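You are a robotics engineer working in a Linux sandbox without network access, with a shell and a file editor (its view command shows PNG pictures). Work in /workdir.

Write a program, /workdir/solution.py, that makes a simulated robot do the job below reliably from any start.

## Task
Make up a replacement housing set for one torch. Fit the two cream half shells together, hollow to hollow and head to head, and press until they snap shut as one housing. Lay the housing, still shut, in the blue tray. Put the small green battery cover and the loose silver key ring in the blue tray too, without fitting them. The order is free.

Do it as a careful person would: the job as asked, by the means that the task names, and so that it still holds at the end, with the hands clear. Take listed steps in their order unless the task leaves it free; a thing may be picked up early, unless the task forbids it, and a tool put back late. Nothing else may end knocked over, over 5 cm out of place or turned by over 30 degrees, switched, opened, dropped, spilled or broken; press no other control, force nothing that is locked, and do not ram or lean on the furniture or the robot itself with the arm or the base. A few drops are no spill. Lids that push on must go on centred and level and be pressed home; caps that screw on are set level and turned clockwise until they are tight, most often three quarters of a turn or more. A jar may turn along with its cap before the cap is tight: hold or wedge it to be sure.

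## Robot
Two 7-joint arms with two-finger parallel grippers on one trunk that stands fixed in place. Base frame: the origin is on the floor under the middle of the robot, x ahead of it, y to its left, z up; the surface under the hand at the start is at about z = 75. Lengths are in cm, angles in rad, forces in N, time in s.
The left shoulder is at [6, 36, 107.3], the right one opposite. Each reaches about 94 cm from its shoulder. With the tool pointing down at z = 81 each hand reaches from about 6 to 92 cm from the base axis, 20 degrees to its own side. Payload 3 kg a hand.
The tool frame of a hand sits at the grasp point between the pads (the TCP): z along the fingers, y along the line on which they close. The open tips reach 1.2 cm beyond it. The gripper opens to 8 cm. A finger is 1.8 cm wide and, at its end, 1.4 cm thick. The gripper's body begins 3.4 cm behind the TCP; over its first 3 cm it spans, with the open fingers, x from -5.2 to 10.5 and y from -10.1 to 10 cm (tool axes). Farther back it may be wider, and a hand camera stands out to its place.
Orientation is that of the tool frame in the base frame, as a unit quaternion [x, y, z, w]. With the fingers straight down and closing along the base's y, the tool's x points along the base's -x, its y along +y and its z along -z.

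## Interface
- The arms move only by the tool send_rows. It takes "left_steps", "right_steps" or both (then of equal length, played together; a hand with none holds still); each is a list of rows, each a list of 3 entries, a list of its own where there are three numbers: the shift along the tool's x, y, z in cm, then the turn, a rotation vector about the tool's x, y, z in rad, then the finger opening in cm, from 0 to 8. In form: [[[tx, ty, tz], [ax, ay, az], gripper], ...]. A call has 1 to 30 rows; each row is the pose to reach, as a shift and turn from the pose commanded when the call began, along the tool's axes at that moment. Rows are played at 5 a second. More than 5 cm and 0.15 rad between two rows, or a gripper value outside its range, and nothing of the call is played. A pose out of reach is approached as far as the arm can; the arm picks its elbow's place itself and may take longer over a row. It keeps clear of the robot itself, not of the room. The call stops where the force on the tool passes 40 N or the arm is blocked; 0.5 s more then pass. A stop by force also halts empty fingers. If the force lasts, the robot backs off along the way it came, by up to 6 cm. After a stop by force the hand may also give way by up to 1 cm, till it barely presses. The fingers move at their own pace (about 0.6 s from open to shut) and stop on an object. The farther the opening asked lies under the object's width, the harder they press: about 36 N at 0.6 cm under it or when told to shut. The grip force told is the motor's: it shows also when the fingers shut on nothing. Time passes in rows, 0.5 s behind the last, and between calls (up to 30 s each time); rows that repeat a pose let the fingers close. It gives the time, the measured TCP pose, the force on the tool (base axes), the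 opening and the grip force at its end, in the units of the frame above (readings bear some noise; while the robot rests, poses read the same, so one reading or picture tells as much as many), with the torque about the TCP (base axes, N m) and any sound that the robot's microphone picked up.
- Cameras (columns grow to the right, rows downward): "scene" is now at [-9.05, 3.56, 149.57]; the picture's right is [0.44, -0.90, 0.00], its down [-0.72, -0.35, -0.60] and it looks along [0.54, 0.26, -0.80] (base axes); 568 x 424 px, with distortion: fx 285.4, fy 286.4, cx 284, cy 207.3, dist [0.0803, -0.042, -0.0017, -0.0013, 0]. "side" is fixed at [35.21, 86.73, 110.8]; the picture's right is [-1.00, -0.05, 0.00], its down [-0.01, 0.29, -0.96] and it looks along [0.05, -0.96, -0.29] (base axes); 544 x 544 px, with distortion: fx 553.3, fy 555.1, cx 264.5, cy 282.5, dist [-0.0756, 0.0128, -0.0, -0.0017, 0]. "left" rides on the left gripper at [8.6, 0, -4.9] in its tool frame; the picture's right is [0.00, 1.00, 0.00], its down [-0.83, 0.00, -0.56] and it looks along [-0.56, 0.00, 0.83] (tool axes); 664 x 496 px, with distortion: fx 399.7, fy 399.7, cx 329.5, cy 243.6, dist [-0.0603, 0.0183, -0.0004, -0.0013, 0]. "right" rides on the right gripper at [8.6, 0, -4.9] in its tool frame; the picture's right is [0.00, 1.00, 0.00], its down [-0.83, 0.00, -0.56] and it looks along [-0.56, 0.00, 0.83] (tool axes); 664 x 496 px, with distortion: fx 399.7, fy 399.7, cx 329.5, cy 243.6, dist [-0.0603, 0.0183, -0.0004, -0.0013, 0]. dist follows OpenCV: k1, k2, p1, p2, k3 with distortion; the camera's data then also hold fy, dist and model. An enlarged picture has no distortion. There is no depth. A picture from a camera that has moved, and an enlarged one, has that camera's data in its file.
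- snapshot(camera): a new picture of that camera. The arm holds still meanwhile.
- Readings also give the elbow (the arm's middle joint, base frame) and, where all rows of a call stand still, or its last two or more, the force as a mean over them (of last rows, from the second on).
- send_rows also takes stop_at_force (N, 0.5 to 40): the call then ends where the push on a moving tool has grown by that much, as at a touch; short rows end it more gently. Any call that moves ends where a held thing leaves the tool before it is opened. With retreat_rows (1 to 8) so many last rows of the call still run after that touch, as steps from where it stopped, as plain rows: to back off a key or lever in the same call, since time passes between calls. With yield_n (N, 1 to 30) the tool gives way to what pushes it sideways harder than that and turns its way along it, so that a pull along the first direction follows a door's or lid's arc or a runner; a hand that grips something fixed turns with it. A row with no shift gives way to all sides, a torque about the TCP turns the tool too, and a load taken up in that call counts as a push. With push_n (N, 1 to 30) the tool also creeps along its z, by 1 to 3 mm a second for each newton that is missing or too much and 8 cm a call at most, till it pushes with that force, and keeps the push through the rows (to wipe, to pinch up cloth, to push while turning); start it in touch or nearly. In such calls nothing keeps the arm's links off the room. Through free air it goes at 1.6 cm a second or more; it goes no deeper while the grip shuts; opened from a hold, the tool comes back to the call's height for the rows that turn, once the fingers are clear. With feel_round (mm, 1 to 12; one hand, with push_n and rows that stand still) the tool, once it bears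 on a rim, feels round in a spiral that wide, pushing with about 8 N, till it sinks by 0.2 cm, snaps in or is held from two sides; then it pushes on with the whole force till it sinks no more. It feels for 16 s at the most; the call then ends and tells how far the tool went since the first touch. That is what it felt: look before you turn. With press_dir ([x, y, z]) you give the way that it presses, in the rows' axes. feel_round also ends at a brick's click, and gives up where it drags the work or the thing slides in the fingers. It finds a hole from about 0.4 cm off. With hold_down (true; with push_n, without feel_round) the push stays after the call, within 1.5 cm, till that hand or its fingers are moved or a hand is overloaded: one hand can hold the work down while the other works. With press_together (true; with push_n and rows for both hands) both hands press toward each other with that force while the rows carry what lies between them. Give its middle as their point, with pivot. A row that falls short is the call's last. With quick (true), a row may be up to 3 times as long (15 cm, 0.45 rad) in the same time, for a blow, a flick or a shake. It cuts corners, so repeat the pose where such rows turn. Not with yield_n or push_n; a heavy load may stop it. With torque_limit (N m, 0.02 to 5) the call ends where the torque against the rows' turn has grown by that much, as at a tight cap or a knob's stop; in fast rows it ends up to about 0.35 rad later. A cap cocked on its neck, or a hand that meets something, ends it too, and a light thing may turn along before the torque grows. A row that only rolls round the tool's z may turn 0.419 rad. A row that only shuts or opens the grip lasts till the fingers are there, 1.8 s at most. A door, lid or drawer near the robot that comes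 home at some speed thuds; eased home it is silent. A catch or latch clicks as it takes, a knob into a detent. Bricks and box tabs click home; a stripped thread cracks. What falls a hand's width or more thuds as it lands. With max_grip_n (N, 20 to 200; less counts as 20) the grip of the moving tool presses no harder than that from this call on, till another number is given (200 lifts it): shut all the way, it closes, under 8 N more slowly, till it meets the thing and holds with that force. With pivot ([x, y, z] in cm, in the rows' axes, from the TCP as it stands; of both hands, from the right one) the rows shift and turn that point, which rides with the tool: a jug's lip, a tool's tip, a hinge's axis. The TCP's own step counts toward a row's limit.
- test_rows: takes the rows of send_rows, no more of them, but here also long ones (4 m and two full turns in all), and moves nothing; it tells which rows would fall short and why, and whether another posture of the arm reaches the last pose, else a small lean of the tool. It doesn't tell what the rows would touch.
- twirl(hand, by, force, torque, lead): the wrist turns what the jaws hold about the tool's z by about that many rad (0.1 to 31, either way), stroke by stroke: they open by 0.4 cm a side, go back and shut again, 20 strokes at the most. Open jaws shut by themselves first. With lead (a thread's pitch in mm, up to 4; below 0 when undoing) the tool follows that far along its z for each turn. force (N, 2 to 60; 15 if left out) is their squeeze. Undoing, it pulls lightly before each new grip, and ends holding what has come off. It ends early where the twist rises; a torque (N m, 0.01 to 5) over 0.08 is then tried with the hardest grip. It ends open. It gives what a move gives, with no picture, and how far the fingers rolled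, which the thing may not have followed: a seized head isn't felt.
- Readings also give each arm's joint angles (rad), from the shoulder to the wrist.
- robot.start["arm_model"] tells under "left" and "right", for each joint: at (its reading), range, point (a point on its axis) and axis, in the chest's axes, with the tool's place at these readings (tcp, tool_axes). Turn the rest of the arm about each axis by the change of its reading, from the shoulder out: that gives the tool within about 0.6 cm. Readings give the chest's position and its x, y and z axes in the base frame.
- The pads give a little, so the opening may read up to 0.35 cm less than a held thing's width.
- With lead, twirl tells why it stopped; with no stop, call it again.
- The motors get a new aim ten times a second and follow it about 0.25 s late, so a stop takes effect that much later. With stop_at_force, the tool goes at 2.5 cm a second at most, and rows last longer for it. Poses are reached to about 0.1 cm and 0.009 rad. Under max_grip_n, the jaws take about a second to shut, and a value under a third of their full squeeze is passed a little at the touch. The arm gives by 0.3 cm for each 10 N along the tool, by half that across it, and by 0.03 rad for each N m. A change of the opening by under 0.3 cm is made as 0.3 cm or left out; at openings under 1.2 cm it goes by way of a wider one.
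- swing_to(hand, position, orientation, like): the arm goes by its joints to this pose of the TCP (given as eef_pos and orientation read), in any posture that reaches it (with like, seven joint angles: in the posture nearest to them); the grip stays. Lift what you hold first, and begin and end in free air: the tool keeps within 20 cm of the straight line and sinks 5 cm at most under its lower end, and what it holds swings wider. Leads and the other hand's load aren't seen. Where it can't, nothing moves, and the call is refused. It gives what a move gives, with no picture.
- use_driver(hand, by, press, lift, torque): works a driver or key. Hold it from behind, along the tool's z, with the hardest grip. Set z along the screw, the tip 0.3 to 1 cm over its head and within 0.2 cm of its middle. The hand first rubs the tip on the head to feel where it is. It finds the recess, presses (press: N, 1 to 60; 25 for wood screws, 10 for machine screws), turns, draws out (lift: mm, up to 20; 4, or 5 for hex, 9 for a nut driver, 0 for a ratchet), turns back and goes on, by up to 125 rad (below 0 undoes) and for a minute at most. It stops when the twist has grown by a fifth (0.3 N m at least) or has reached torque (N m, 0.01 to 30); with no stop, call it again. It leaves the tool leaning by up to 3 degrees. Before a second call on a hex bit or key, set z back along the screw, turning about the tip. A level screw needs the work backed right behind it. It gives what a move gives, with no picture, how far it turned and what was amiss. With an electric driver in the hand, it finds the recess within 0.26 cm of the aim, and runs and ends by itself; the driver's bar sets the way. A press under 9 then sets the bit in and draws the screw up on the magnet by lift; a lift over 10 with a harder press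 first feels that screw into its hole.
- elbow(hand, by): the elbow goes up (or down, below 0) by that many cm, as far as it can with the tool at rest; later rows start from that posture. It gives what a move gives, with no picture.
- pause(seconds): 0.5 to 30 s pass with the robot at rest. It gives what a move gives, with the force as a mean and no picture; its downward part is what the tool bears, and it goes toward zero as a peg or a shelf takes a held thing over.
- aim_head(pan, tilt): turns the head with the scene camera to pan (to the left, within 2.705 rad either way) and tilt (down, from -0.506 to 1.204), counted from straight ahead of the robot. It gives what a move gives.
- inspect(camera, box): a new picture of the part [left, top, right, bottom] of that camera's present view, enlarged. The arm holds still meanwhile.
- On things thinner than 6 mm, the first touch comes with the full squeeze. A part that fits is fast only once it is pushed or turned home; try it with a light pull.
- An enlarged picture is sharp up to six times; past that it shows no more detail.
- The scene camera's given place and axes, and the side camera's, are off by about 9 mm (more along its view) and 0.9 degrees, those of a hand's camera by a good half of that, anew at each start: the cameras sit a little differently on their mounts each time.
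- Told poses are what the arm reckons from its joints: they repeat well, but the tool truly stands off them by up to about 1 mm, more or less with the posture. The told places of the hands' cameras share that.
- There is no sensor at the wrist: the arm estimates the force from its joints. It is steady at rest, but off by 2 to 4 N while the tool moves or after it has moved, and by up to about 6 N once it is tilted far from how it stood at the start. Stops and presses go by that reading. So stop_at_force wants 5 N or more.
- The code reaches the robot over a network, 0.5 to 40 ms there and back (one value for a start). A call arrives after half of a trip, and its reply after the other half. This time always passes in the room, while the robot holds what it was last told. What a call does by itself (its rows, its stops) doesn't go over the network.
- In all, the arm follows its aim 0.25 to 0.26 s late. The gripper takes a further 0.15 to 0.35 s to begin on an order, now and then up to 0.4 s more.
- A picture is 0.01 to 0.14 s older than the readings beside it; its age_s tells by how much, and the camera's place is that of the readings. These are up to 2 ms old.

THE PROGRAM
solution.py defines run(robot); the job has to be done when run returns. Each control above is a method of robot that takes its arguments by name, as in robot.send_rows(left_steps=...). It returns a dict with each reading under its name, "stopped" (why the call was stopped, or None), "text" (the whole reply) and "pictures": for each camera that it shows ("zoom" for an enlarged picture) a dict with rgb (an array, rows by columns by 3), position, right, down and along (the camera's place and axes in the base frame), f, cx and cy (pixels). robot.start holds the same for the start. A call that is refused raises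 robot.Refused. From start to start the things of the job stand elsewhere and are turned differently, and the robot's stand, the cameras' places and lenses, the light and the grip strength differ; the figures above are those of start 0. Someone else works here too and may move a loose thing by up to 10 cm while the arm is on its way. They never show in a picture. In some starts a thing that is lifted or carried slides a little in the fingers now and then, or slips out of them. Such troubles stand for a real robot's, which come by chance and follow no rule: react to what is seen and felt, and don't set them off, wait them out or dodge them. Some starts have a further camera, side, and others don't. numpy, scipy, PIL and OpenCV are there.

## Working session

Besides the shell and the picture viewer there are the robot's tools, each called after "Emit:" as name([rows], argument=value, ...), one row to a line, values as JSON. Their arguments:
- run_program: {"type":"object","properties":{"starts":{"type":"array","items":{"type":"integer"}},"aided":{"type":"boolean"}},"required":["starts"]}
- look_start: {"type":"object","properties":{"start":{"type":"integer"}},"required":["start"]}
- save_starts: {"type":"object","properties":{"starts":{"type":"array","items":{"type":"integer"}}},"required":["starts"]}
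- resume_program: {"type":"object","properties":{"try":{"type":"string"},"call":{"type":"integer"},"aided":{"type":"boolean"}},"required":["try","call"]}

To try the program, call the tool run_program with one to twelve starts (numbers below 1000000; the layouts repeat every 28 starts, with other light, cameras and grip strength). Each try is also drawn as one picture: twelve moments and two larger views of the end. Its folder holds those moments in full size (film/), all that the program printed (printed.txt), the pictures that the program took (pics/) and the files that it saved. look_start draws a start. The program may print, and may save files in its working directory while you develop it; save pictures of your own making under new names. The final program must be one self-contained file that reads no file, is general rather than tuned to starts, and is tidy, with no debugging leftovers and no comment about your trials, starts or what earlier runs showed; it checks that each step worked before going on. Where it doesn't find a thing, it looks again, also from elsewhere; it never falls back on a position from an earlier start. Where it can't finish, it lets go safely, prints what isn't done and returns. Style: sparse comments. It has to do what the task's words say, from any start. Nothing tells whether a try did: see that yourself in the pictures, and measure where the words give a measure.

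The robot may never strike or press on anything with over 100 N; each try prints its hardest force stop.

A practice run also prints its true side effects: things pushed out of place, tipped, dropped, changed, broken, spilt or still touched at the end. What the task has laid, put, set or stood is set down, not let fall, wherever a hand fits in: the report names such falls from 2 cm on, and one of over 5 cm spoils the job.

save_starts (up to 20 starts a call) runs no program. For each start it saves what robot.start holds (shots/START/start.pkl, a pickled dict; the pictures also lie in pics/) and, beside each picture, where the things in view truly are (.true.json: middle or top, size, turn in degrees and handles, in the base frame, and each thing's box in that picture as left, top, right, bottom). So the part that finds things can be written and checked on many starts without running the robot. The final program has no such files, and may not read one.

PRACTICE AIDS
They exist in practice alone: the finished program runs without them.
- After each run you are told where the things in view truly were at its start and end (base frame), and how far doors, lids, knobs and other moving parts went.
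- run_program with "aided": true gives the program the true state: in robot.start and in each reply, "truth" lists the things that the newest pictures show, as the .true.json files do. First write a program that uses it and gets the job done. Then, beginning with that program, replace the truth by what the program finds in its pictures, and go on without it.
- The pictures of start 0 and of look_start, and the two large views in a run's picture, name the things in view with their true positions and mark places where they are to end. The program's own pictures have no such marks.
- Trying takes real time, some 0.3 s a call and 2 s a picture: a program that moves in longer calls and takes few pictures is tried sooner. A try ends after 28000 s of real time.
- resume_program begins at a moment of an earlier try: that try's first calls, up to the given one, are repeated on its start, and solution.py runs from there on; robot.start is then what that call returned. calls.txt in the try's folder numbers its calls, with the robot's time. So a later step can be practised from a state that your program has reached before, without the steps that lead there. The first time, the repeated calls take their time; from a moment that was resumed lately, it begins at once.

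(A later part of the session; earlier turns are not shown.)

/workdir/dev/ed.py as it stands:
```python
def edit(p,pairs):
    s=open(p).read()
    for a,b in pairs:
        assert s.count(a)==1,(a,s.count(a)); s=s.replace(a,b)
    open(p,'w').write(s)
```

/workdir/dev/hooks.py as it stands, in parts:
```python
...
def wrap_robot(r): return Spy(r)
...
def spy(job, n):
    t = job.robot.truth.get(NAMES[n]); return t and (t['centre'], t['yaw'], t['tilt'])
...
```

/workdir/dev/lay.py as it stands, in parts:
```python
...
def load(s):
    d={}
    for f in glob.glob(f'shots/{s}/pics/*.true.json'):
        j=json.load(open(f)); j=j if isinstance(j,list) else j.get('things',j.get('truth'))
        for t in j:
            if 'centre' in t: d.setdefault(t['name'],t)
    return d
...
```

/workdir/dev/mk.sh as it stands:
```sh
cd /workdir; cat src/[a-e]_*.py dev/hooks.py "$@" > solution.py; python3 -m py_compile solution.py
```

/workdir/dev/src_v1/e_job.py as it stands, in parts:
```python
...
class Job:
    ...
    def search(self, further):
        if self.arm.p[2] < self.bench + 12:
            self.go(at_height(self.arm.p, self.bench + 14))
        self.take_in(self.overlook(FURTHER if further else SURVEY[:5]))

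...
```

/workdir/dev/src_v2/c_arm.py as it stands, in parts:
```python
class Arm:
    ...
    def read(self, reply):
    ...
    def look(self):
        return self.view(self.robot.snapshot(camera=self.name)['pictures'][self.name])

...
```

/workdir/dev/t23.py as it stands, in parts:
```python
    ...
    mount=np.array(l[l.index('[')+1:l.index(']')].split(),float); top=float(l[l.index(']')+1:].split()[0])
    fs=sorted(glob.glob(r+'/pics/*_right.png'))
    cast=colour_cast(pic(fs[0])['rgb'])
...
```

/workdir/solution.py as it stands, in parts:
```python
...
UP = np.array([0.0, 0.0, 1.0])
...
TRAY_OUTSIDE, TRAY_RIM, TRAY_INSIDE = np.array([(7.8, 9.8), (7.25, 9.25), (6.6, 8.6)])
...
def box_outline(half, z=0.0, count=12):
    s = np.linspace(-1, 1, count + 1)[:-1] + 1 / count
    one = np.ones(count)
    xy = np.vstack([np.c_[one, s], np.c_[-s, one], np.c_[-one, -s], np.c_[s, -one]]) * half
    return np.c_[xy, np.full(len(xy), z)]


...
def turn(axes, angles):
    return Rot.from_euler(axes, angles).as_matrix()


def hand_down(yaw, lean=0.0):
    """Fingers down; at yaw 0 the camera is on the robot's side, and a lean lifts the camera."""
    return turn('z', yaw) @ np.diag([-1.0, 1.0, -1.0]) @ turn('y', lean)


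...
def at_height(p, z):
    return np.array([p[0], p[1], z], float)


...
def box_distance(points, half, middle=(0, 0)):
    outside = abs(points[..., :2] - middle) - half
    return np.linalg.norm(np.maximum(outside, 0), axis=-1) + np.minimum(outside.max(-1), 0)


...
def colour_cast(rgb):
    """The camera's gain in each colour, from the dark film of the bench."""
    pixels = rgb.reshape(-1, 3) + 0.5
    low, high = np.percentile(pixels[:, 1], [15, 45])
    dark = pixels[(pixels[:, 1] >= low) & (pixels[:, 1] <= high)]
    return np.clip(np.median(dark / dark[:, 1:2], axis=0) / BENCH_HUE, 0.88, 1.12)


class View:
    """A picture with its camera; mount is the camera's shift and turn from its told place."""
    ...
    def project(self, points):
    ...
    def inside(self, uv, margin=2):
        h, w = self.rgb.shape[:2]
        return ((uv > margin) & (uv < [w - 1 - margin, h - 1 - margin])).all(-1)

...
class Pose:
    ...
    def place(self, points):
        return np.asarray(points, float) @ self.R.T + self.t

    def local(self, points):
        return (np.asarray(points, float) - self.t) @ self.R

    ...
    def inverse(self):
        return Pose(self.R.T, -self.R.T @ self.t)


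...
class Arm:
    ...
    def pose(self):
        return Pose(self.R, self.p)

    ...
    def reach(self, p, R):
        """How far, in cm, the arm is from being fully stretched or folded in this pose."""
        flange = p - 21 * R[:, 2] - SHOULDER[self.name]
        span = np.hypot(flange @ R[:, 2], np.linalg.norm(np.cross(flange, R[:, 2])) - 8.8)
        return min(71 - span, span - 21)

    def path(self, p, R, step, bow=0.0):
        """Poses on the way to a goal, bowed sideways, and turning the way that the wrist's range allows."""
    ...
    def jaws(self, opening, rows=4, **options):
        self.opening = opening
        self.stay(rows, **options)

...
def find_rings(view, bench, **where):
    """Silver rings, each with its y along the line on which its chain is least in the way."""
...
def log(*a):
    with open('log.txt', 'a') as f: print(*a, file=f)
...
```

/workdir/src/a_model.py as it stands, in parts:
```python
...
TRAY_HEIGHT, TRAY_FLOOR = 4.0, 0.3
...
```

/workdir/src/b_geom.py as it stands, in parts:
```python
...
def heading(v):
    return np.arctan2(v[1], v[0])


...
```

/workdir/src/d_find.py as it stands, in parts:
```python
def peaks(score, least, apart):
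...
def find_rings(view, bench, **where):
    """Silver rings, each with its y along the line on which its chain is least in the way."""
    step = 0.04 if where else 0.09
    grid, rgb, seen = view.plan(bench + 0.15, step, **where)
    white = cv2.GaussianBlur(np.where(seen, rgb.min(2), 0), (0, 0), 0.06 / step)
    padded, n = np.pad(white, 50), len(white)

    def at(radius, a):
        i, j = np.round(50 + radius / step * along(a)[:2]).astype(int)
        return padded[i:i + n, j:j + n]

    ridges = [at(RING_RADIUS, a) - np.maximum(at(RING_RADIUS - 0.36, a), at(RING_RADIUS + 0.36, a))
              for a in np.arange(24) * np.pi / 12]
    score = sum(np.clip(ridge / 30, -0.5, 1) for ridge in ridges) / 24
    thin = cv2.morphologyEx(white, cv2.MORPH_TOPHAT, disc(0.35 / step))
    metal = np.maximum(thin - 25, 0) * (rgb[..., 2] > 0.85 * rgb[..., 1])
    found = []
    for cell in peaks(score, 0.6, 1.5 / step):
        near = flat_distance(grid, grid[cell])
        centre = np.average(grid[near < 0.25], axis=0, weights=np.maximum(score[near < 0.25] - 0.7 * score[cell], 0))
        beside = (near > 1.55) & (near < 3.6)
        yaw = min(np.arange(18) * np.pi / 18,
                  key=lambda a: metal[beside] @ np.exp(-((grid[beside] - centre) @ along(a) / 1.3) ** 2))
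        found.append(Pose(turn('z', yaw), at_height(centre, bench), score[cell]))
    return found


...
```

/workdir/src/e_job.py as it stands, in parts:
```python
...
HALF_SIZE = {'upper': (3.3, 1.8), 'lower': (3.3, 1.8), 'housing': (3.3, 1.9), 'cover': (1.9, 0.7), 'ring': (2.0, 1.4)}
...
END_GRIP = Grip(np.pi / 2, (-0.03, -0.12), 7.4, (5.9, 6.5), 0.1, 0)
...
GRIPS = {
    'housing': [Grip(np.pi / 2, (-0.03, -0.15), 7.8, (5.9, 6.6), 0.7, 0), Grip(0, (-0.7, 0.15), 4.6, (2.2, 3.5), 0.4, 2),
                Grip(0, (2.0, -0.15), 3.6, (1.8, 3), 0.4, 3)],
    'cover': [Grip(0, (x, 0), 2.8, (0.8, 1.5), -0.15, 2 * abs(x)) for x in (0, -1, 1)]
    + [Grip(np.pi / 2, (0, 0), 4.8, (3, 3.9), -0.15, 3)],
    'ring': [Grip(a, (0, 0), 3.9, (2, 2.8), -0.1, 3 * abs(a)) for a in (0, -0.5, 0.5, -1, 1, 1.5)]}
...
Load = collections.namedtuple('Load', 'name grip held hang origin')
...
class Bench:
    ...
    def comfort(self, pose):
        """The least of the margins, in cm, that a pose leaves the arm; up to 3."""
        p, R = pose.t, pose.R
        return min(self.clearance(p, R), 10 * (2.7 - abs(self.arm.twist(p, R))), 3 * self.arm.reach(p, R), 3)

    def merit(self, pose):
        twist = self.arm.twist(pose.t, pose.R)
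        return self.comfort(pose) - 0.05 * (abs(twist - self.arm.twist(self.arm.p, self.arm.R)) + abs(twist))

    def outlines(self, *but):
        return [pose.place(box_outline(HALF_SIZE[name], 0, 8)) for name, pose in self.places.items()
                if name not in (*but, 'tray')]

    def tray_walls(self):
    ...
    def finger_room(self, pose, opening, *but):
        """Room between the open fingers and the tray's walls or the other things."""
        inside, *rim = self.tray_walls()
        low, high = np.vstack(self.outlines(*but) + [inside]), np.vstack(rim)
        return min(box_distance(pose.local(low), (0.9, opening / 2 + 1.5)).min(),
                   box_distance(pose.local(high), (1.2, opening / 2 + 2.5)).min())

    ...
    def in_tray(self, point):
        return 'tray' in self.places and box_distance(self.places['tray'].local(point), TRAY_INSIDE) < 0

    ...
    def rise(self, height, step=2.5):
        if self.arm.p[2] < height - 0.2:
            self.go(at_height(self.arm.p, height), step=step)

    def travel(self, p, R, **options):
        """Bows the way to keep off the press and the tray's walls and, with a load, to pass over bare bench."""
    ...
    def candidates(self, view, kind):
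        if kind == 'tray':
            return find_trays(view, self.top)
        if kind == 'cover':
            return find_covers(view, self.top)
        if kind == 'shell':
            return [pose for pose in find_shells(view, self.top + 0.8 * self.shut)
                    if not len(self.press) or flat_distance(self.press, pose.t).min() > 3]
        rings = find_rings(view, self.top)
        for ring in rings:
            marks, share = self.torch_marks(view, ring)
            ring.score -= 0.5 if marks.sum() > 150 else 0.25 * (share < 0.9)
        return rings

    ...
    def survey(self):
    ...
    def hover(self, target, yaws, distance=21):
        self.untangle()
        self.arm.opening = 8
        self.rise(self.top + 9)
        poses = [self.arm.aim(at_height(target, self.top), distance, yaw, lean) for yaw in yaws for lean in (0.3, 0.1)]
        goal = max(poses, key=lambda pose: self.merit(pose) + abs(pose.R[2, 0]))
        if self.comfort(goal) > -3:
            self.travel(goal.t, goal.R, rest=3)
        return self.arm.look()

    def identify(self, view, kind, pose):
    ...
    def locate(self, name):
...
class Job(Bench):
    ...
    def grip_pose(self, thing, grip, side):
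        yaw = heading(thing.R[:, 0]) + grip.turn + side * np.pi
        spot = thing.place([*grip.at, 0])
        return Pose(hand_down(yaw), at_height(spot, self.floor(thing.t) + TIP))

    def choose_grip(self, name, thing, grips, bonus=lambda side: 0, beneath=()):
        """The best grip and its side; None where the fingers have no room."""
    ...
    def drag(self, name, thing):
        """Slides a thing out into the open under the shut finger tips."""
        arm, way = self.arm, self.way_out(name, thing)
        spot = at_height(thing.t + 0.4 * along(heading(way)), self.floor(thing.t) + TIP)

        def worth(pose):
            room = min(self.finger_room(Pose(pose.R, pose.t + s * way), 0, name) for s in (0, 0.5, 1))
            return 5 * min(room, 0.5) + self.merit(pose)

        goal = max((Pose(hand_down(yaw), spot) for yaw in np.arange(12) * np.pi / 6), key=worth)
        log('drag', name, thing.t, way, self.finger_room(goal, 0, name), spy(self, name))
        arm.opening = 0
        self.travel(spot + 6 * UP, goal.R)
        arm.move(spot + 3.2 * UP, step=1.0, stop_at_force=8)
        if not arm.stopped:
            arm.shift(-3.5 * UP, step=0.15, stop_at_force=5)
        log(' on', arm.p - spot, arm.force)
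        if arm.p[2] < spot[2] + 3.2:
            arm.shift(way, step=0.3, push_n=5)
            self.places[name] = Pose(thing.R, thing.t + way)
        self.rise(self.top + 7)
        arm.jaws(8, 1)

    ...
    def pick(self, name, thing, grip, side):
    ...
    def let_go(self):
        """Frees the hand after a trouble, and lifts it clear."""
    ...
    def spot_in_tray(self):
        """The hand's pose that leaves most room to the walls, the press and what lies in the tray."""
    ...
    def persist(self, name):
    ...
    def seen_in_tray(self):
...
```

View /workdir/dev/m.png

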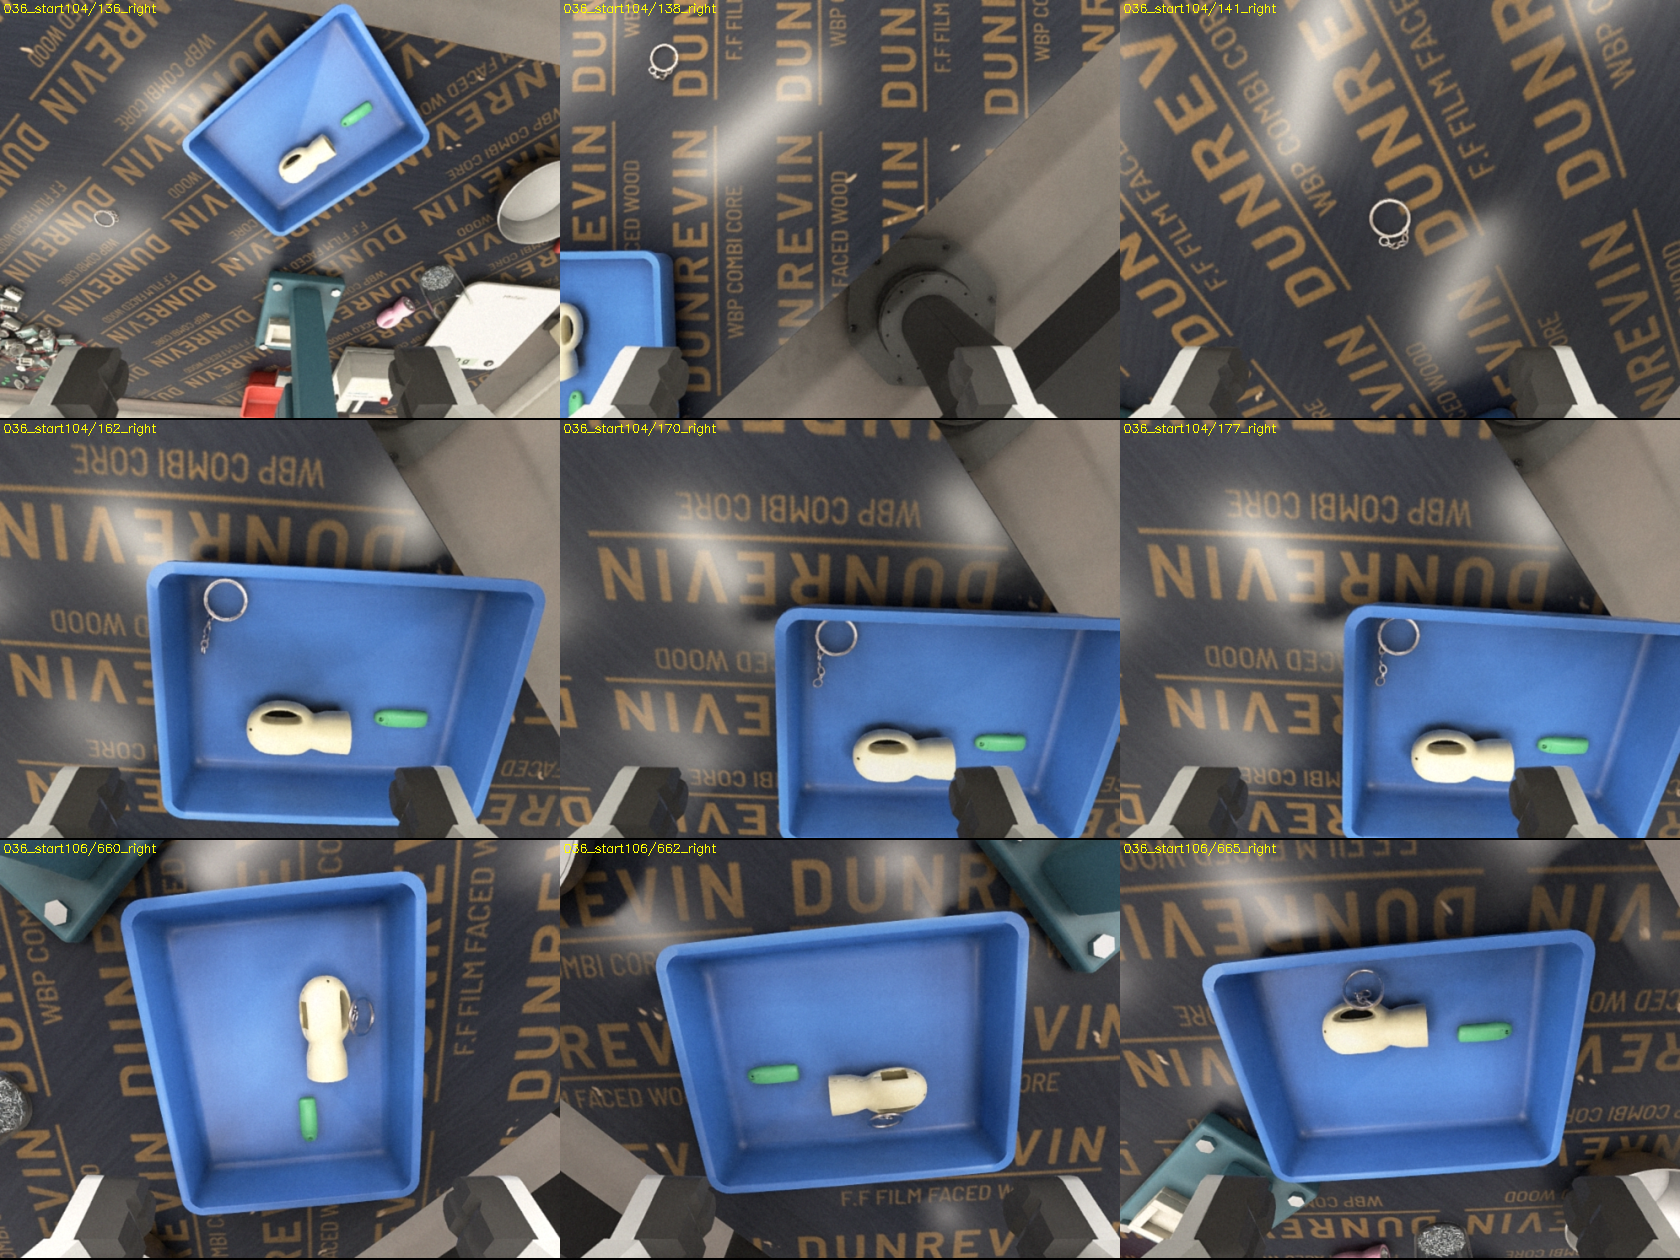

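```bash
cd /workdir; sed -n 100,127p runs/036_start106/log.txt | cut -c1-200; grep -n "" runs/036_start106/trace.txt | awk -F'[: ]' '$2>=128 && $2<=160' | cut -c1-230
```

```text
 down 0.1 [-0.1 -0.9  2.4] 1.12
marks [ 58.279 -22.095  75.041] 0
pick ring [ 58.245 -22.078  75.041] [120.   0.   0.] 0 0 ([58.4, -22.2, 75.1], 166.0, 0)
 touch [ 0.055  0.038 -0.021] [-0.7 -0.3  2.2]
 grip [ 0.065  0.048 -0.031] [-1.6  0.1  5.1] 2.42 116
tray [49.316 28.819 75.042] [-3. -2.  0.] 4.7 ([48.9, 28.1, 77.0], -129.0, 0)
 down 2.57 [ 0.  -0.3  2.5] 2.37
check housing [(array([48.3, 25.1, 76.5]), np.float32(0.54))]
check cover [(array([43.9, 30.6, 75. ]), np.float64(0.79))]
check ring []
check ring []
check ring []
marks [ 76.592 -37.627  75.041] 871
marks [ 80.554 -38.934  75.041] 1723
marks [ 68.689 -45.465  75.041] 316
marks [ 76.568 -37.641  75.041] 856
marks [ 80.514 -38.937  75.041] 1689
marks [ 68.674 -45.465  75.041] 289
marks [ 76.611 -37.604  75.041] 817
marks [ 80.568 -38.921  75.041] 1489
marks [ 68.7   -45.44   75.041] 295
marks [ 76.57  -37.625  75.041] 847
marks [ 80.52  -38.915  75.041] 1637
marks [ 68.681 -45.46   75.041] 272
marks [ 80.494 -38.9    75.041] 1057
marks [ 76.513 -37.602  75.041] 619
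marks [ 68.623 -45.444  75.041] 214
TROUBLE a pose is out of reach 209 [ 80.31 -39.02  87.85]
96:128 214.2 [49.1 29.  90.8] [0.89 0.92 0.05 1.1  0.28 1.09 1.58] 7.96 [-1.4 -2.8 -1.2]
97:130 218.3 [47.8 23.8 87.7] [ 0.82  0.86  0.2   1.27 -0.15  1.13  0.14] 7.96 [0.1 1.4 1.3]
98:132 223.2 [48.4 25.4 87.9] [ 0.71  0.81  0.39  1.45 -0.73  0.89 -1.66] 7.96 [0.  1.6 1. ]
99:134 224.0 [48.4 25.3 89. ] [ 0.71  0.79  0.4   1.45 -0.72  0.9  -1.66] 7.96 [0.2 1.4 1.6]
100:135 229.2 [ 48.4 -19.1  98. ] [ 0.4   0.18 -0.02  2.04  0.02  1.49  0.01] 7.96 [-0.9 -1.3 -0.4]
101:136 231.0 [ 48.4 -25.   99.1] [ 0.31  0.13 -0.11  2.09  0.12  1.51  0.15] 7.96 [-2.   0.  -0.7]
102:138 234.4 [ 60.3 -24.8  96.4] [ 0.32  0.28 -0.    1.96 -0.4   1.19 -0.78] 7.96 [-0.6 -0.1  0.4]
103:140 237.4 [53.4 -7.5 96.1] [ 0.45  0.22  0.09  2.05 -0.01  1.02  0.05] 7.96 [-1.  -0.7 -0.1]
104:142 240.2 [ 41.6  18.4 104.2] [0.78 0.48 0.18 1.46 0.13 1.42 0.77] 7.96 [-1.9  0.9  0.4]
105:144 242.0 [ 43.2  17.8 104.9] [ 0.84  0.34  0.14  1.67 -0.05  1.14  0.85] 7.96 [-1.4  1.9  0.4]
106:146 247.6 [38.8  0.9 96.2] [ 0.71  0.08  0.31  2.3  -0.73  1.04 -0.91] 7.96 [0.2 1.4 2.3]
107:148 258.3 [ 77.1 -37.8  88. ] [ 0.07  0.94 -0.2   1.08  0.24  1.42  0.21] 7.96 [-2.5  2.1 -0.4]
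108:150 263.1 [ 76.5 -37.   87.9] [ 0.03  0.67  0.    1.62 -0.41  0.82 -1.53] 7.96 [-1.2  0.9  1.7]
109:152 267.9 [ 80.2 -39.2  87.8] [-0.01  1.03 -0.17  0.93  0.36  1.42  0.7 ] 7.96 [-4.2  0.4  0.2]
110:153 269.7 [ 80.7 -39.6  87.9] [ 0.03  0.95 -0.24  1.1   0.5   1.26  0.98] 7.96 [-2.5  2.6  0.2]
111:155 274.3 [ 69.  -44.9  88. ] [ 0.    0.59 -0.1   1.71 -0.23  1.03 -0.86] 7.96 [0.  0.2 0.3]
112:157 279.0 [ 76.8 -38.3  87.9] [ 0.09  0.8  -0.26  1.39  0.51  1.15  0.94] 7.96 [-0.9  1.   0.7]
113:159 283.7 [ 76.9 -37.1  87.9] [ 0.09  0.84 -0.08  1.27 -0.18  1.24 -0.79] 7.96 [-1.2 -1.1 -1.2]
```

```bash
cd /workdir; sed -n 66,101p runs/036_start106/log.txt | grep -v '^     ' | cut -c1-200
```

```text
fit None [37.431  3.605 75.741] [-10.   0. 180.] 0.55 ([52.8, 2.0, 75.7], 90.0, 0)
fit upper [52.791  2.101 75.029] [90.2  0.   0. ] 1.0 ([52.8, 2.0, 75.7], 90.0, 0)
fit upper [52.768  2.078 75.034] [90.2  0.   0. ] 1.0 ([52.8, 2.0, 75.7], 90.0, 0)
fit lower [40.421  3.098 76.24 ] [-179.1   -2.5   -3.2] 1.0 ([40.5, 2.9, 75.7], -180.0, 4)
pick upper [52.825  2.092 75.037] [90.  0.  0.] 0 1 ([52.8, 2.0, 75.7], 90.0, 0)
 touch [ 0.015  0.048 -0.051] [ 0.1 -1.4  2.2]
 grip [0.015 0.058 0.039] [-0.3 -1.3  0.6] 6.25 40
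TROUBLE stopped in row 15 (right hand): the held thing left the tool; the commanded pose is now the measured one 43 [40.3   7.6  78.55]
fit upper [42.443  9.364 75.041] [169.2   0.    0. ] 1.0 ([42.6, 9.2, 75.7], 169.0, 0)
fit lower [40.414  3.088 76.242] [-179.1   -2.5   -3.3] 1.0 ([40.5, 2.9, 75.7], -180.0, 4)
pick upper [42.457  9.371 75.035] [169.1   0.    0. ] 0 1 ([42.6, 9.2, 75.7], 169.0, 0)
 touch [ 0.091 -0.033 -0.001] [ 0.4 -1.3  3. ]
 grip [ 0.081 -0.033  0.069] [ 0.4 -1.2  2.3] 6.27 63
lower lower [40.428  3.08  76.23 ] [-178.9   -2.5   -3. ] 0.99 ([40.5, 2.9, 75.7], -180.0, 4)
  in hand 6.27 [-0.005 -0.003 -0.021] [-0.4  0.3 -0. ] 0.97
   touch [0.03 0.02 0.16] [-0.4  1.1  2.8] 6.27   the force on the tool changed by as muc
   10 [-0.    0.05  0.14] [0.6 0.2 9.4] 6.27  
   16 [0.04 0.12 0.12] [-0.6 -1.7 16.3] 6.21  
   20 [0.08 0.17 0.01] [-2.4 -1.4 20.4] 6.21 heard: snap 
tray [49.316 28.819 75.042] [-3. -2.  0.] 4.7 ([48.9, 28.1, 77.0], -129.0, 0)
 down 0.21 [-2.1  0.5  3.8] 6.25
pick cover [ 60.9   -10.66   75.041] [89.1  0.   0. ] 0 0 ([61.0, -10.5, 75.2], -91.0, 0)
 touch [-0.05  -0.07  -0.051] [1.3 0.6 1.8]
 grip [ 0.    -0.06  -0.051] [-0.4 -0.1  7. ] 1.12 97
tray [49.316 28.819 75.042] [-2.  5.  0.] 7.8 ([48.9, 28.1, 77.0], -129.0, 0)
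 down 0.1 [-0.1 -0.9  2.4] 1.12
marks [ 58.279 -22.095  75.041] 0
```

```bash
cd /workdir; grep -l "tray has moved" runs/*/printed.txt runs/*/log.txt 2>/dev/null; cat runs/*/printed.txt | grep -i "Trying again" | sed 's/row [0-9]*/row N/' | cut -c1-90 | sort | uniq -c | sort -rn | head -30; cat dev/s3.py; sed -n 1,30p dev/t24.py
```

```text
runs/030_start14/printed.txt
runs/030_start14/log.txt
     23 Trying again: stopped in row N (right hand): the held thing left the tool; the commanded p
     21 Trying again: a pose is out of reach
      9 Trying again: the ring has moved
      6 Trying again: the upper is not held
      5 Trying again: the cover is not held
      4 Trying again: the housing has moved
      3 Trying again: the upper is not to be found
      3 Trying again: the fingers did not reach the bench beside the ring
      2 Trying again: the ring is not held
      2 Trying again: the lower half has moved
      2 Trying again: the fingers have no room beside the ring
      2 Trying again: stopped in row N (right hand): the force on the tool changed by as much as w
      1 Trying again: the upper has moved
      1 Trying again: the tray has moved
      1 Trying again: the ring is not to be found
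      1 Trying again: the lower half does not stay in place
      1 Trying again: the fingers did not reach the bench beside the upper
      1 Trying again: the cover is not seen where it lay

def drop(job, name, where, yaw=0, h=0):
    arm = job.arm; t = job.places['tray']
    log('=====', name, where, yaw, job.robot.n)
    try:
        if name == 'housing' and not job.shut: job.close_housing()
        else:
            thing = job.locate(name); job.pick(name, thing, *job.choose_grip(name, thing, GRIPS[name]))
        z = job.top + job.load.hang + TRAY_HEIGHT + 0.6 + h
        job.rise(z)
        p = at_height(t.place([*where, 0]), z) if where else at_height((46, -14), z)
        R = max((hand_down(heading(t.R[:, 0]) + yaw + k) for k in (0, np.pi)), key=lambda R: job.merit(Pose(R, p)))
        job.travel(p, R)
        job.places[name] = arm.pose @ job.load.held
        arm.jaws(8, 5); job.load = None
    except Trouble as e:
        log('SCRAMBLE TROUBLE', e)
    job.let_go(); job.laid.discard(name)
    job.persist(name)
    arm.look(); log('END', name in job.laid, job.robot.n, spy(job, name), t.local(np.array(spy(job, name)[0])), spy(job, 'upper') if name == 'housing' else '')
def run(robot):
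    job = Job(wrap_robot(robot)); job.survey()
    for a in [('housing', None), ('housing', (7.0, 0), 0.3), ('housing', (5.8, 5), 0), ('housing', (0, 8.3), 1.2), ('cover', None), ('cover', (6.6, 0), 0), ('cover', (5.6, 7), 0.2),
              ('ring', (5.4, -7.4), 0, 2), ('ring', (6.6, 0), 0, 2)]:
        drop(job, *a)
    log(job.seen_in_tray())
import numpy as np, sys, json, glob, cv2, time
sys.path.insert(0,'.')
import solution as S
from solution import *
from multiprocessing import Pool
S.log=lambda *a: None
def pic(f):
    d=json.load(open(f[:-4]+'.json')); d['rgb']=cv2.imread(f)[...,::-1]; return d
def one(a):
    r,f,z=a
    l=open(r+'/log.txt').readline()
    mount=np.array(l[l.index('[')+1:l.index(']')].split(),float); top=float(l[l.index(']')+1:].split()[0])
    cast=colour_cast(pic(r+'/pics/000_right.png')['rgb'])
    v,zv=View(pic(f),mount,cast),View(pic(z),mount,cast)
    c=zv.on_plane([zv.rgb.shape[1]/2,zv.rgb.shape[0]/2],top+0.7)[0]
    g=sorted(find_shells(v,top),key=lambda p: flat_distance(p.t,c))
    if not g: return z,'nocand',0,0
    t=time.time(); n,p=fit_shell(zv,g[0],top)
    return z,n,round(float(p.score),2),round(time.time()-t,1)
if __name__=='__main__':
    jobs=[]
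    for r in sorted(glob.glob('runs/03[234]_start*')):
        for z in sorted(glob.glob(r+'/pics/*_zoom.png')):
            k=int(z[-12:-9]); f=f'{r}/pics/{k-1:03d}_right.png'
            if glob.glob(f): jobs.append((r,f,z))
    import pickle,os
    if os.path.exists('dev/heaps.pkl'): jobs=pickle.load(open('dev/heaps.pkl','rb'))
    res=Pool(os.cpu_count()).map(one,jobs)
    hard=[(j,x) for j,x in zip(jobs,res) if x[2]<0.93]
    if not os.path.exists('dev/heaps.pkl'): pickle.dump([j for j,x in hard],open('dev/heaps.pkl','wb'))
```

```bash
cd /workdir; python3 - <<'E'
import json,numpy as np
for k in range(28):
    d=json.load(open(f'shots/{k}/pics/000_scene.true.json')) if False else None
import glob
print(glob.glob('shots/0/**',recursive=True))
E
```

```text
['shots/0/', 'shots/0/start.pkl', 'shots/0/pics', 'shots/0/pics/000_scene.png', 'shots/0/pics/000_left.json', 'shots/0/pics/000_left.png', 'shots/0/pics/000_side.true.json', 'shots/0/pics/000_scene.json', 'shots/0/pics/000_scene.true.json', 'shots/0/pics/000_right.true.json', 'shots/0/pics/000_right.png', 'shots/0/pics/000_left.true.json', 'shots/0/pics/000_side.json', 'shots/0/pics/000_right.json', 'shots/0/pics/000_side.png']
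```

```bash
cd /workdir; python3 - <<'E'
from dev.ed import edit
edit('src/e_job.py',[
("""        return [pose.place(box_outline(HALF_SIZE[name], 0, 8)) for name, pose in self.places.items()
                if name not in (*but, 'tray')]
""","""        filled = np.vstack([box_outline((1, 1), 0, 8), box_outline((0.5, 0.4), 0, 3)])
        return [pose.place(filled * [*HALF_SIZE[name], 0]) for name, pose in self.places.items() if name not in (*but, 'tray')]
"""),
("""        arm.opening = 0
        self.travel(spot + 6 * UP, goal.R)
""","""        arm.jaws(0, 8)
        self.travel(spot + 6 * UP, goal.R)
"""),
("""        if self.comfort(goal) > -3:
            self.travel(goal.t, goal.R, rest=3)
        return""","""        if self.comfort(goal) > -3:
            with contextlib.suppress(Trouble):
                self.travel(goal.t, goal.R, rest=3)
        return"""),
])
E
sh dev/mk.sh
cat > dev/t26.py <<'E'
import sys,json,pickle,numpy as np
sys.path.insert(0,'.')
import solution as S
from solution import *
S.log=lambda *a: None
class Rb:
    pass
for k in range(28):
    st=pickle.load(open(f'shots/{k}/start.pkl','rb'))
    tr={}
    for c in ('scene','right','left','side'):
        try: d=json.load(open(f'shots/{k}/pics/000_{c}.true.json'))
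        except: continue
        for t in (d if isinstance(d,list) else d.get('things',d)): tr[t['name']]=t
    if k==0: print(list(tr))
    r=Rb(); r.start=st
    j=Job(r)
    t=tr['blue parts tray']
    j.places['tray']=Pose(turn('z',np.radians(t['yaw'])),[*t['centre'][:2],75])
    ram=[v for n,v in tr.items() if 'ram' in n][0]
    rx,ry=(ram.get('centre') or ram.get('top'))[:2]
    j.front=rx-43
    j.press=box_outline((8,5),77,12)+[rx+2,ry,0]
    out=[]
    for name,grip in (('housing',END_GRIP),('cover',GRIPS['cover'][0]),('ring',GRIPS['ring'][0])):
        th=Pose(np.eye(3),[50,0,75]); g=j.grip_pose(th,grip,0)
        j.load=Load(name,grip,g.inverse()@th,1.2,g)
        p=j.spot_in_tray(); j.places[name]=p@j.load.held
        out.append((j.places['tray'].local(p.t)[:2].round().tolist(),round(j.finger_room(p,grip.widths[1]+0.5,name),1),round(j.comfort(p),1)))
    print(k,t['centre'][:2],t['yaw'],round(j.arm.reach(at_height(t['centre'],76.5),hand_down(0)),1),out)
E
python3 dev/t26.py
```

```text
['lower shell', 'blue parts tray', 'battery cover', 'key ring', 'press lever', 'press ram', 'screw jar', 'torch button', 'torch', 'tester power slider', 'light module', 'light tester', 'mating upper half']
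0 [37.8, 18.3] -134.0 16.0 [([-3.0, -1.0], np.float64(2.2), 3), ([2.0, 4.0], np.float64(1.7), 3), ([3.0, -2.0], np.float64(2.2), 3)]
1 [44.5, 22.3] 171.0 9.2 [([-3.0, 2.0], np.float64(1.2), 3), ([1.0, -4.0], np.float64(1.8), 3), ([2.0, 3.0], np.float64(2.0), 3)]
2 [35.9, 26.6] 40.0 9.6 [([3.0, -2.0], np.float64(1.2), 3), ([-3.0, -4.0], np.float64(1.8), 3), ([1.0, 5.0], np.float64(2.1), 3)]
3 [43.7, 8.8] -159.0 20.3 [([-3.0, 2.0], np.float64(1.3), 3), ([-2.0, -5.0], np.float64(1.7), 3), ([2.0, 4.0], np.float64(1.1), 3)]
4 [43.8, 13.5] 98.0 16.6 [([3.0, -2.0], np.float64(1.2), 3), ([-2.0, 3.0], np.float64(2.3), 3), ([-3.0, -3.0], np.float64(2.1), 3)]
5 [49.9, 16.7] 41.0 10.4 [([3.0, -2.0], np.float64(1.2), 3), ([-2.0, 3.0], np.float64(2.3), 3), ([-3.0, -3.0], np.float64(2.1), 3)]
6 [42.4, 28.4] 98.0 5.1 [([-3.0, 0.0], np.float64(2.7), 3), ([3.0, 1.0], np.float64(2.7), 3), ([2.0, -4.0], np.float64(1.1), np.float64(2.6))]
7 [47.0, 16.1] 135.0 12.7 [([3.0, 1.0], np.float64(2.2), 3), ([-2.0, -5.0], np.float64(1.8), 3), ([-3.0, 3.0], np.float64(2.1), 3)]
8 [40.5, 24.1] 76.0 9.7 [([-3.0, -1.0], np.float64(2.2), 3), ([3.0, -3.0], np.float64(2.7), 3), ([3.0, 3.0], np.float64(2.1), 3)]Traceback (most recent call last):
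  File "/workdir/dev/t26.py", line 20, in <module>
    ram=[v for n,v in tr.items() if 'ram' in n][0]
        ~~~~~~~~~~~~~~~~~~~~~~~~~~~~~~~~~~~~~~~^^^
IndexError: list index out of range
```

```bash
cd /workdir; sed -i "s/ram=\[v for n,v in tr.items() if 'ram' in n\]\[0\]/ram=tr.get('press ram') or {'centre':np.array(tr['mating upper half']['centre'])+[21.2,25,0]}/; s/round(j.finger_room(p,grip.widths\[1\]+0.5,name),1),round(j.comfort(p),1)/round(float(j.finger_room(p,grip.widths[1]+0.5,name)),1),round(float(j.comfort(p)),1)/" dev/t26.py; python3 dev/t26.py | tail -19
```

```text
['lower shell', 'blue parts tray', 'battery cover', 'key ring', 'press lever', 'press ram', 'screw jar', 'torch button', 'torch', 'tester power slider', 'light module', 'light tester', 'mating upper half']
0 [37.8, 18.3] -134.0 16.0 [([-3.0, -1.0], 2.2, 3.0), ([2.0, 4.0], 1.7, 3.0), ([3.0, -2.0], 2.2, 3.0)]
1 [44.5, 22.3] 171.0 9.2 [([-3.0, 2.0], 1.2, 3.0), ([1.0, -4.0], 1.8, 3.0), ([2.0, 3.0], 2.0, 3.0)]
2 [35.9, 26.6] 40.0 9.6 [([3.0, -2.0], 1.2, 3.0), ([-3.0, -4.0], 1.8, 3.0), ([1.0, 5.0], 2.1, 3.0)]
3 [43.7, 8.8] -159.0 20.3 [([-3.0, 2.0], 1.3, 3.0), ([-2.0, -5.0], 1.7, 3.0), ([2.0, 4.0], 1.1, 3.0)]
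4 [43.8, 13.5] 98.0 16.6 [([3.0, -2.0], 1.2, 3.0), ([-2.0, 3.0], 2.3, 3.0), ([-3.0, -3.0], 2.1, 3.0)]
5 [49.9, 16.7] 41.0 10.4 [([3.0, -2.0], 1.2, 3.0), ([-2.0, 3.0], 2.3, 3.0), ([-3.0, -3.0], 2.1, 3.0)]
6 [42.4, 28.4] 98.0 5.1 [([-3.0, 0.0], 2.7, 3.0), ([3.0, 1.0], 2.7, 3.0), ([2.0, -4.0], 1.1, 2.6)]
7 [47.0, 16.1] 135.0 12.7 [([3.0, 1.0], 2.2, 3.0), ([-2.0, -5.0], 1.8, 3.0), ([-3.0, 3.0], 2.1, 3.0)]
8 [40.5, 24.1] 76.0 9.7 [([-3.0, -1.0], 2.2, 3.0), ([3.0, -3.0], 2.7, 3.0), ([3.0, 3.0], 2.1, 3.0)]Traceback (most recent call last):
  File "/workdir/dev/t26.py", line 20, in <module>
    ram=tr.get('press ram') or {'centre':np.array(tr['mating upper half']['centre'])+[21.2,25,0]}
                                                  ~~^^^^^^^^^^^^^^^^^^^^^
KeyError: 'mating upper half'
```

```bash
cd /workdir; python3 - <<'E'
s=open('dev/t26.py').read()
s=s.replace("ram=tr.get('press ram') or {'centre':np.array(tr['mating upper half']['centre'])+[21.2,25,0]}","ram=tr.get('press ram') or {'centre':[74,22]}")
s=s.replace("for k in range(28):","for k in range(9,28):").replace("    t=tr['blue parts tray']","    t=tr.get('blue parts tray')\n    if not t: print(k,'no tray'); continue")
open('dev/t26.py','w').write(s)
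E
python3 dev/t26.py | tail -19
```

```text
9 [40.5, 28.4] -102.0 6.0 [([-3.0, -2.0], 1.2, 3.0), ([2.0, 3.0], 2.3, 3.0), ([2.0, -2.0], 1.1, 3.0)]
10 [55.0, 23.5] -119.0 2.0 [([3.0, -1.0], 2.2, 3.0), ([1.0, 5.0], 1.8, 3.0), ([-2.0, -4.0], 1.1, 1.4)]
11 [52.6, 13.2] 47.0 11.2 [([-3.0, -2.0], 1.2, 3.0), ([2.0, 4.0], 1.7, 3.0), ([3.0, -3.0], 2.1, 3.0)]
12 [44.5, 15.5] 7.0 14.6 [([3.0, -2.0], 1.2, 3.0), ([-1.0, 4.0], 1.8, 3.0), ([-3.0, -3.0], 2.0, 3.0)]
13 [42.7, 24.8] 88.0 8.0 [([-3.0, -2.0], 1.2, 3.0), ([3.0, -4.0], 1.8, 3.0), ([3.0, 2.0], 2.2, 3.0)]
14 [36.9, 16.0] -3.0 18.4 [([3.0, -2.0], 1.2, 3.0), ([2.0, 5.0], 1.8, 3.0), ([-2.0, 3.0], 2.1, 3.0)]
15 [36.7, 17.4] 143.0 17.3 [([3.0, 0.0], 2.7, 3.0), ([-3.0, 4.0], 1.8, 3.0), ([-3.0, -2.0], 2.1, 3.0)]
16 [49.8, 13.6] 179.0 12.8 [([-3.0, 2.0], 1.2, 3.0), ([1.0, -4.0], 1.8, 3.0), ([3.0, 3.0], 2.0, 3.0)]
17 [43.4, 17.0] 110.0 14.1 [([3.0, 2.0], 1.2, 3.0), ([-2.0, -3.0], 2.3, 3.0), ([-3.0, 3.0], 2.1, 3.0)]
18 [39.3, 24.8] 109.0 9.7 [([3.0, -1.0], 2.2, 3.0), ([-3.0, 1.0], 2.7, 3.0), ([-2.0, -4.0], 1.1, 3.0)]
19 [45.3, 25.1] 23.0 6.4 [([3.0, -2.0], 1.2, 3.0), ([1.0, 5.0], 2.7, 3.0), ([-3.0, -3.0], 2.1, 3.0)]
20 [46.6, 22.0] -131.0 8.2 [([-3.0, -1.0], 2.2, 3.0), ([2.0, 4.0], 1.8, 3.0), ([3.0, -2.0], 2.2, 3.0)]
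21 [52.6, 8.9] 94.0 14.2 [([3.0, 2.0], 1.2, 3.0), ([-2.0, -3.0], 2.3, 3.0), ([-3.0, 3.0], 2.1, 3.0)]
22 [48.9, 28.1] -129.0 2.0 [([3.0, -0.0], 2.7, 3.0), ([-1.0, 5.0], 0.8, 3.0), ([2.0, -6.0], 1.1, 3.0)]
23 [40.0, 19.5] -16.0 13.9 [([3.0, -2.0], 1.2, 3.0), ([-1.0, 4.0], 1.8, 3.0), ([-3.0, -3.0], 2.0, 3.0)]
24 [40.3, 28.1] 67.0 6.4 [([-3.0, -2.0], 1.2, 3.0), ([3.0, -3.0], 2.7, 3.0), ([3.0, 3.0], 2.1, 3.0)]
25 [49.6, 20.0] 44.0 8.1 [([3.0, -1.0], 2.2, 3.0), ([-2.0, 4.0], 1.7, 3.0), ([-3.0, -3.0], 2.1, 3.0)]
26 [40.7, 23.9] -65.0 9.8 [([-3.0, -0.0], 2.7, 3.0), ([3.0, -3.0], 2.7, 3.0), ([3.0, 3.0], 2.1, 3.0)]
27 [51.7, 25.1] 7.0 2.8 [([3.0, -2.0], 1.2, 3.0), ([-2.0, 3.0], 2.3, 3.0), ([-3.0, -3.0], 2.1, 3.0)]
```

```bash
cd /workdir; cat > dev/t27.py <<'E'
import sys,glob,json,re,numpy as np,cv2
sys.path.insert(0,'.')
import solution as S
from solution import *
from dev.t24 import pic
from multiprocessing import Pool
S.log=lambda *a: None
orig=S.peaks
S.peaks=lambda score,least,apart: orig(score,0.25 if least==0.6 else least,apart)
def one(r):
    L=open(r+'/log.txt').read().splitlines(); l=L[0]
    mount=np.array(l[l.index('[')+1:l.index(']')].split(),float); top=float(l[l.index(']')+1:].split()[0])
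    cast=colour_cast(pic(r+'/pics/000_right.png')['rgb'])
    t=[x for x in L if x.startswith('tray')][0]
    m=re.search(r'\(\[([\d.]+), ([\d.]+), [\d.]+\], (-?[\d.]+)',t)
    tray=Pose(turn('z',np.radians(float(m[3]))),[float(m[1]),float(m[2]),top])
    out=[]
    fs=sorted(glob.glob(r+'/pics/*_right.png'))
    if len(fs)>60: fs=fs[:45]+fs[-8:]
    for f in fs:
        v=View(pic(f),mount,cast)
        if not v.inside(v.project(tray.t)) or v.c[2]>112: continue
        rs=[p for p in S.find_rings(v,top) if box_distance(tray.local(p.t),TRAY_INSIDE)<0]
        out.append((f[-13:-10],[round(float(p.score),2) for p in rs[:2]]))
    return r,out
if __name__=='__main__':
    for r,o in Pool(8).map(one,sorted(glob.glob('runs/036_*'))): print(r[5:],' '.join(f'{a}:{b}' for a,b in o if b))
E
python3 dev/t27.py
```

```text
036_start103 131:[0.99]
036_start104 134:[0.31] 136:[0.28] 138:[0.31] 162:[1.0] 170:[0.82] 177:[0.81, 0.26] 187:[0.95, 0.26] 195:[0.92] 202:[0.86, 0.26] 212:[0.95] 214:[0.86] 218:[0.96]
036_start105 125:[1.0]
036_start106 146:[0.25] 152:[0.29] 154:[0.49, 0.27] 159:[0.5] 172:[0.54, 0.27] 174:[0.5, 0.29] 665:[0.39, 0.27]
036_start107 097:[0.36] 131:[1.0]
036_start108 153:[0.26] 193:[0.36] 201:[0.88, 0.26]
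036_start109 123:[1.0, 0.26]
036_start110 125:[1.0, 0.33] 138:[0.38] 146:[1.0]
036_start112 092:[0.29] 123:[1.0]
036_start114 134:[0.26] 142:[1.0]
036_start118 224:[0.92]
036_start126 109:[0.29] 118:[1.0]
```

```bash
cd /workdir; python3 - <<'E'
from dev.ed import edit
edit('src/d_find.py',[("for cell in peaks(score, 0.6, 1.5 / step):","for cell in peaks(score, 0.45, 1.5 / step):")])
edit('src/e_job.py',[("""        rings = find_rings(view, self.top)
""","""        rings = [ring for ring in find_rings(view, self.top) if ring.score > 0.6 or self.in_tray(ring.t)]
""")])
E
cat > dev/s7.py <<'E'

def drop(job, name, where, yaw=0, h=0):
    arm = job.arm; t = job.places['tray']
    if isinstance(where[0], str): where = t.local(job.places[where[0]].place([*where[1], 0]))[:2]
    log('=====', name, where, yaw, job.robot.n)
    try:
        thing = job.locate(name); c = job.choose_grip(name, thing, GRIPS[name])
        if not c: return log('SKIP')
        job.pick(name, thing, *c)
        z = job.top + job.load.hang + TRAY_HEIGHT + 0.6 + h
        job.rise(z)
        p = at_height(t.place([*where, 0]), z)
        R = max((hand_down(heading(t.R[:, 0]) + yaw + k) for k in (0, np.pi)), key=lambda R: job.merit(Pose(R, p)))
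        job.travel(p, R)
        job.places[name] = arm.pose @ job.load.held
        arm.jaws(6, 5); job.load = None
    except Trouble as e:
        log('SCRAMBLE TROUBLE', e)
    job.let_go(); job.laid.discard(name)
    job.persist(name)
    arm.look(); log('END', name in job.laid, job.robot.n, spy(job, name), t.local(np.array(spy(job, name)[0])), spy(job, 'tray'))
def run(robot):
    job = Job(wrap_robot(robot)); job.survey()
    job.persist('housing'); job.persist('cover')
    t = job.places['tray']
    s = np.sign(t.local(np.array([6, -36, 75.]))[:2])
    for a in [('ring', s * (5.4, 7.4), 0, 2.8), ('ring', s * (6.4, 0), 0, 2.8), ('ring', s * (7.25, 3), 0.5, 2.8), ('ring', s * (2, 10.4), 0, 2.8),
              ('ring', ('housing', (-1, 0.8)), 0, 0), ('ring', ('housing', (1, -1)), 1.5, 0), ('ring', ('cover', (0, 0)), 0, 0),
              ('cover', s * (5.6, 7.4), 0.2), ('cover', ('housing', (0, 1.0)), 0), ('cover', s * (8.6, 0), 1.57), ('ring', s * (1, 8.9), 1.0, 2.8)]:
        drop(job, *a)
    log(job.seen_in_tray())
E
sh dev/mk.sh dev/s7.py
```

```text
(no output)
```

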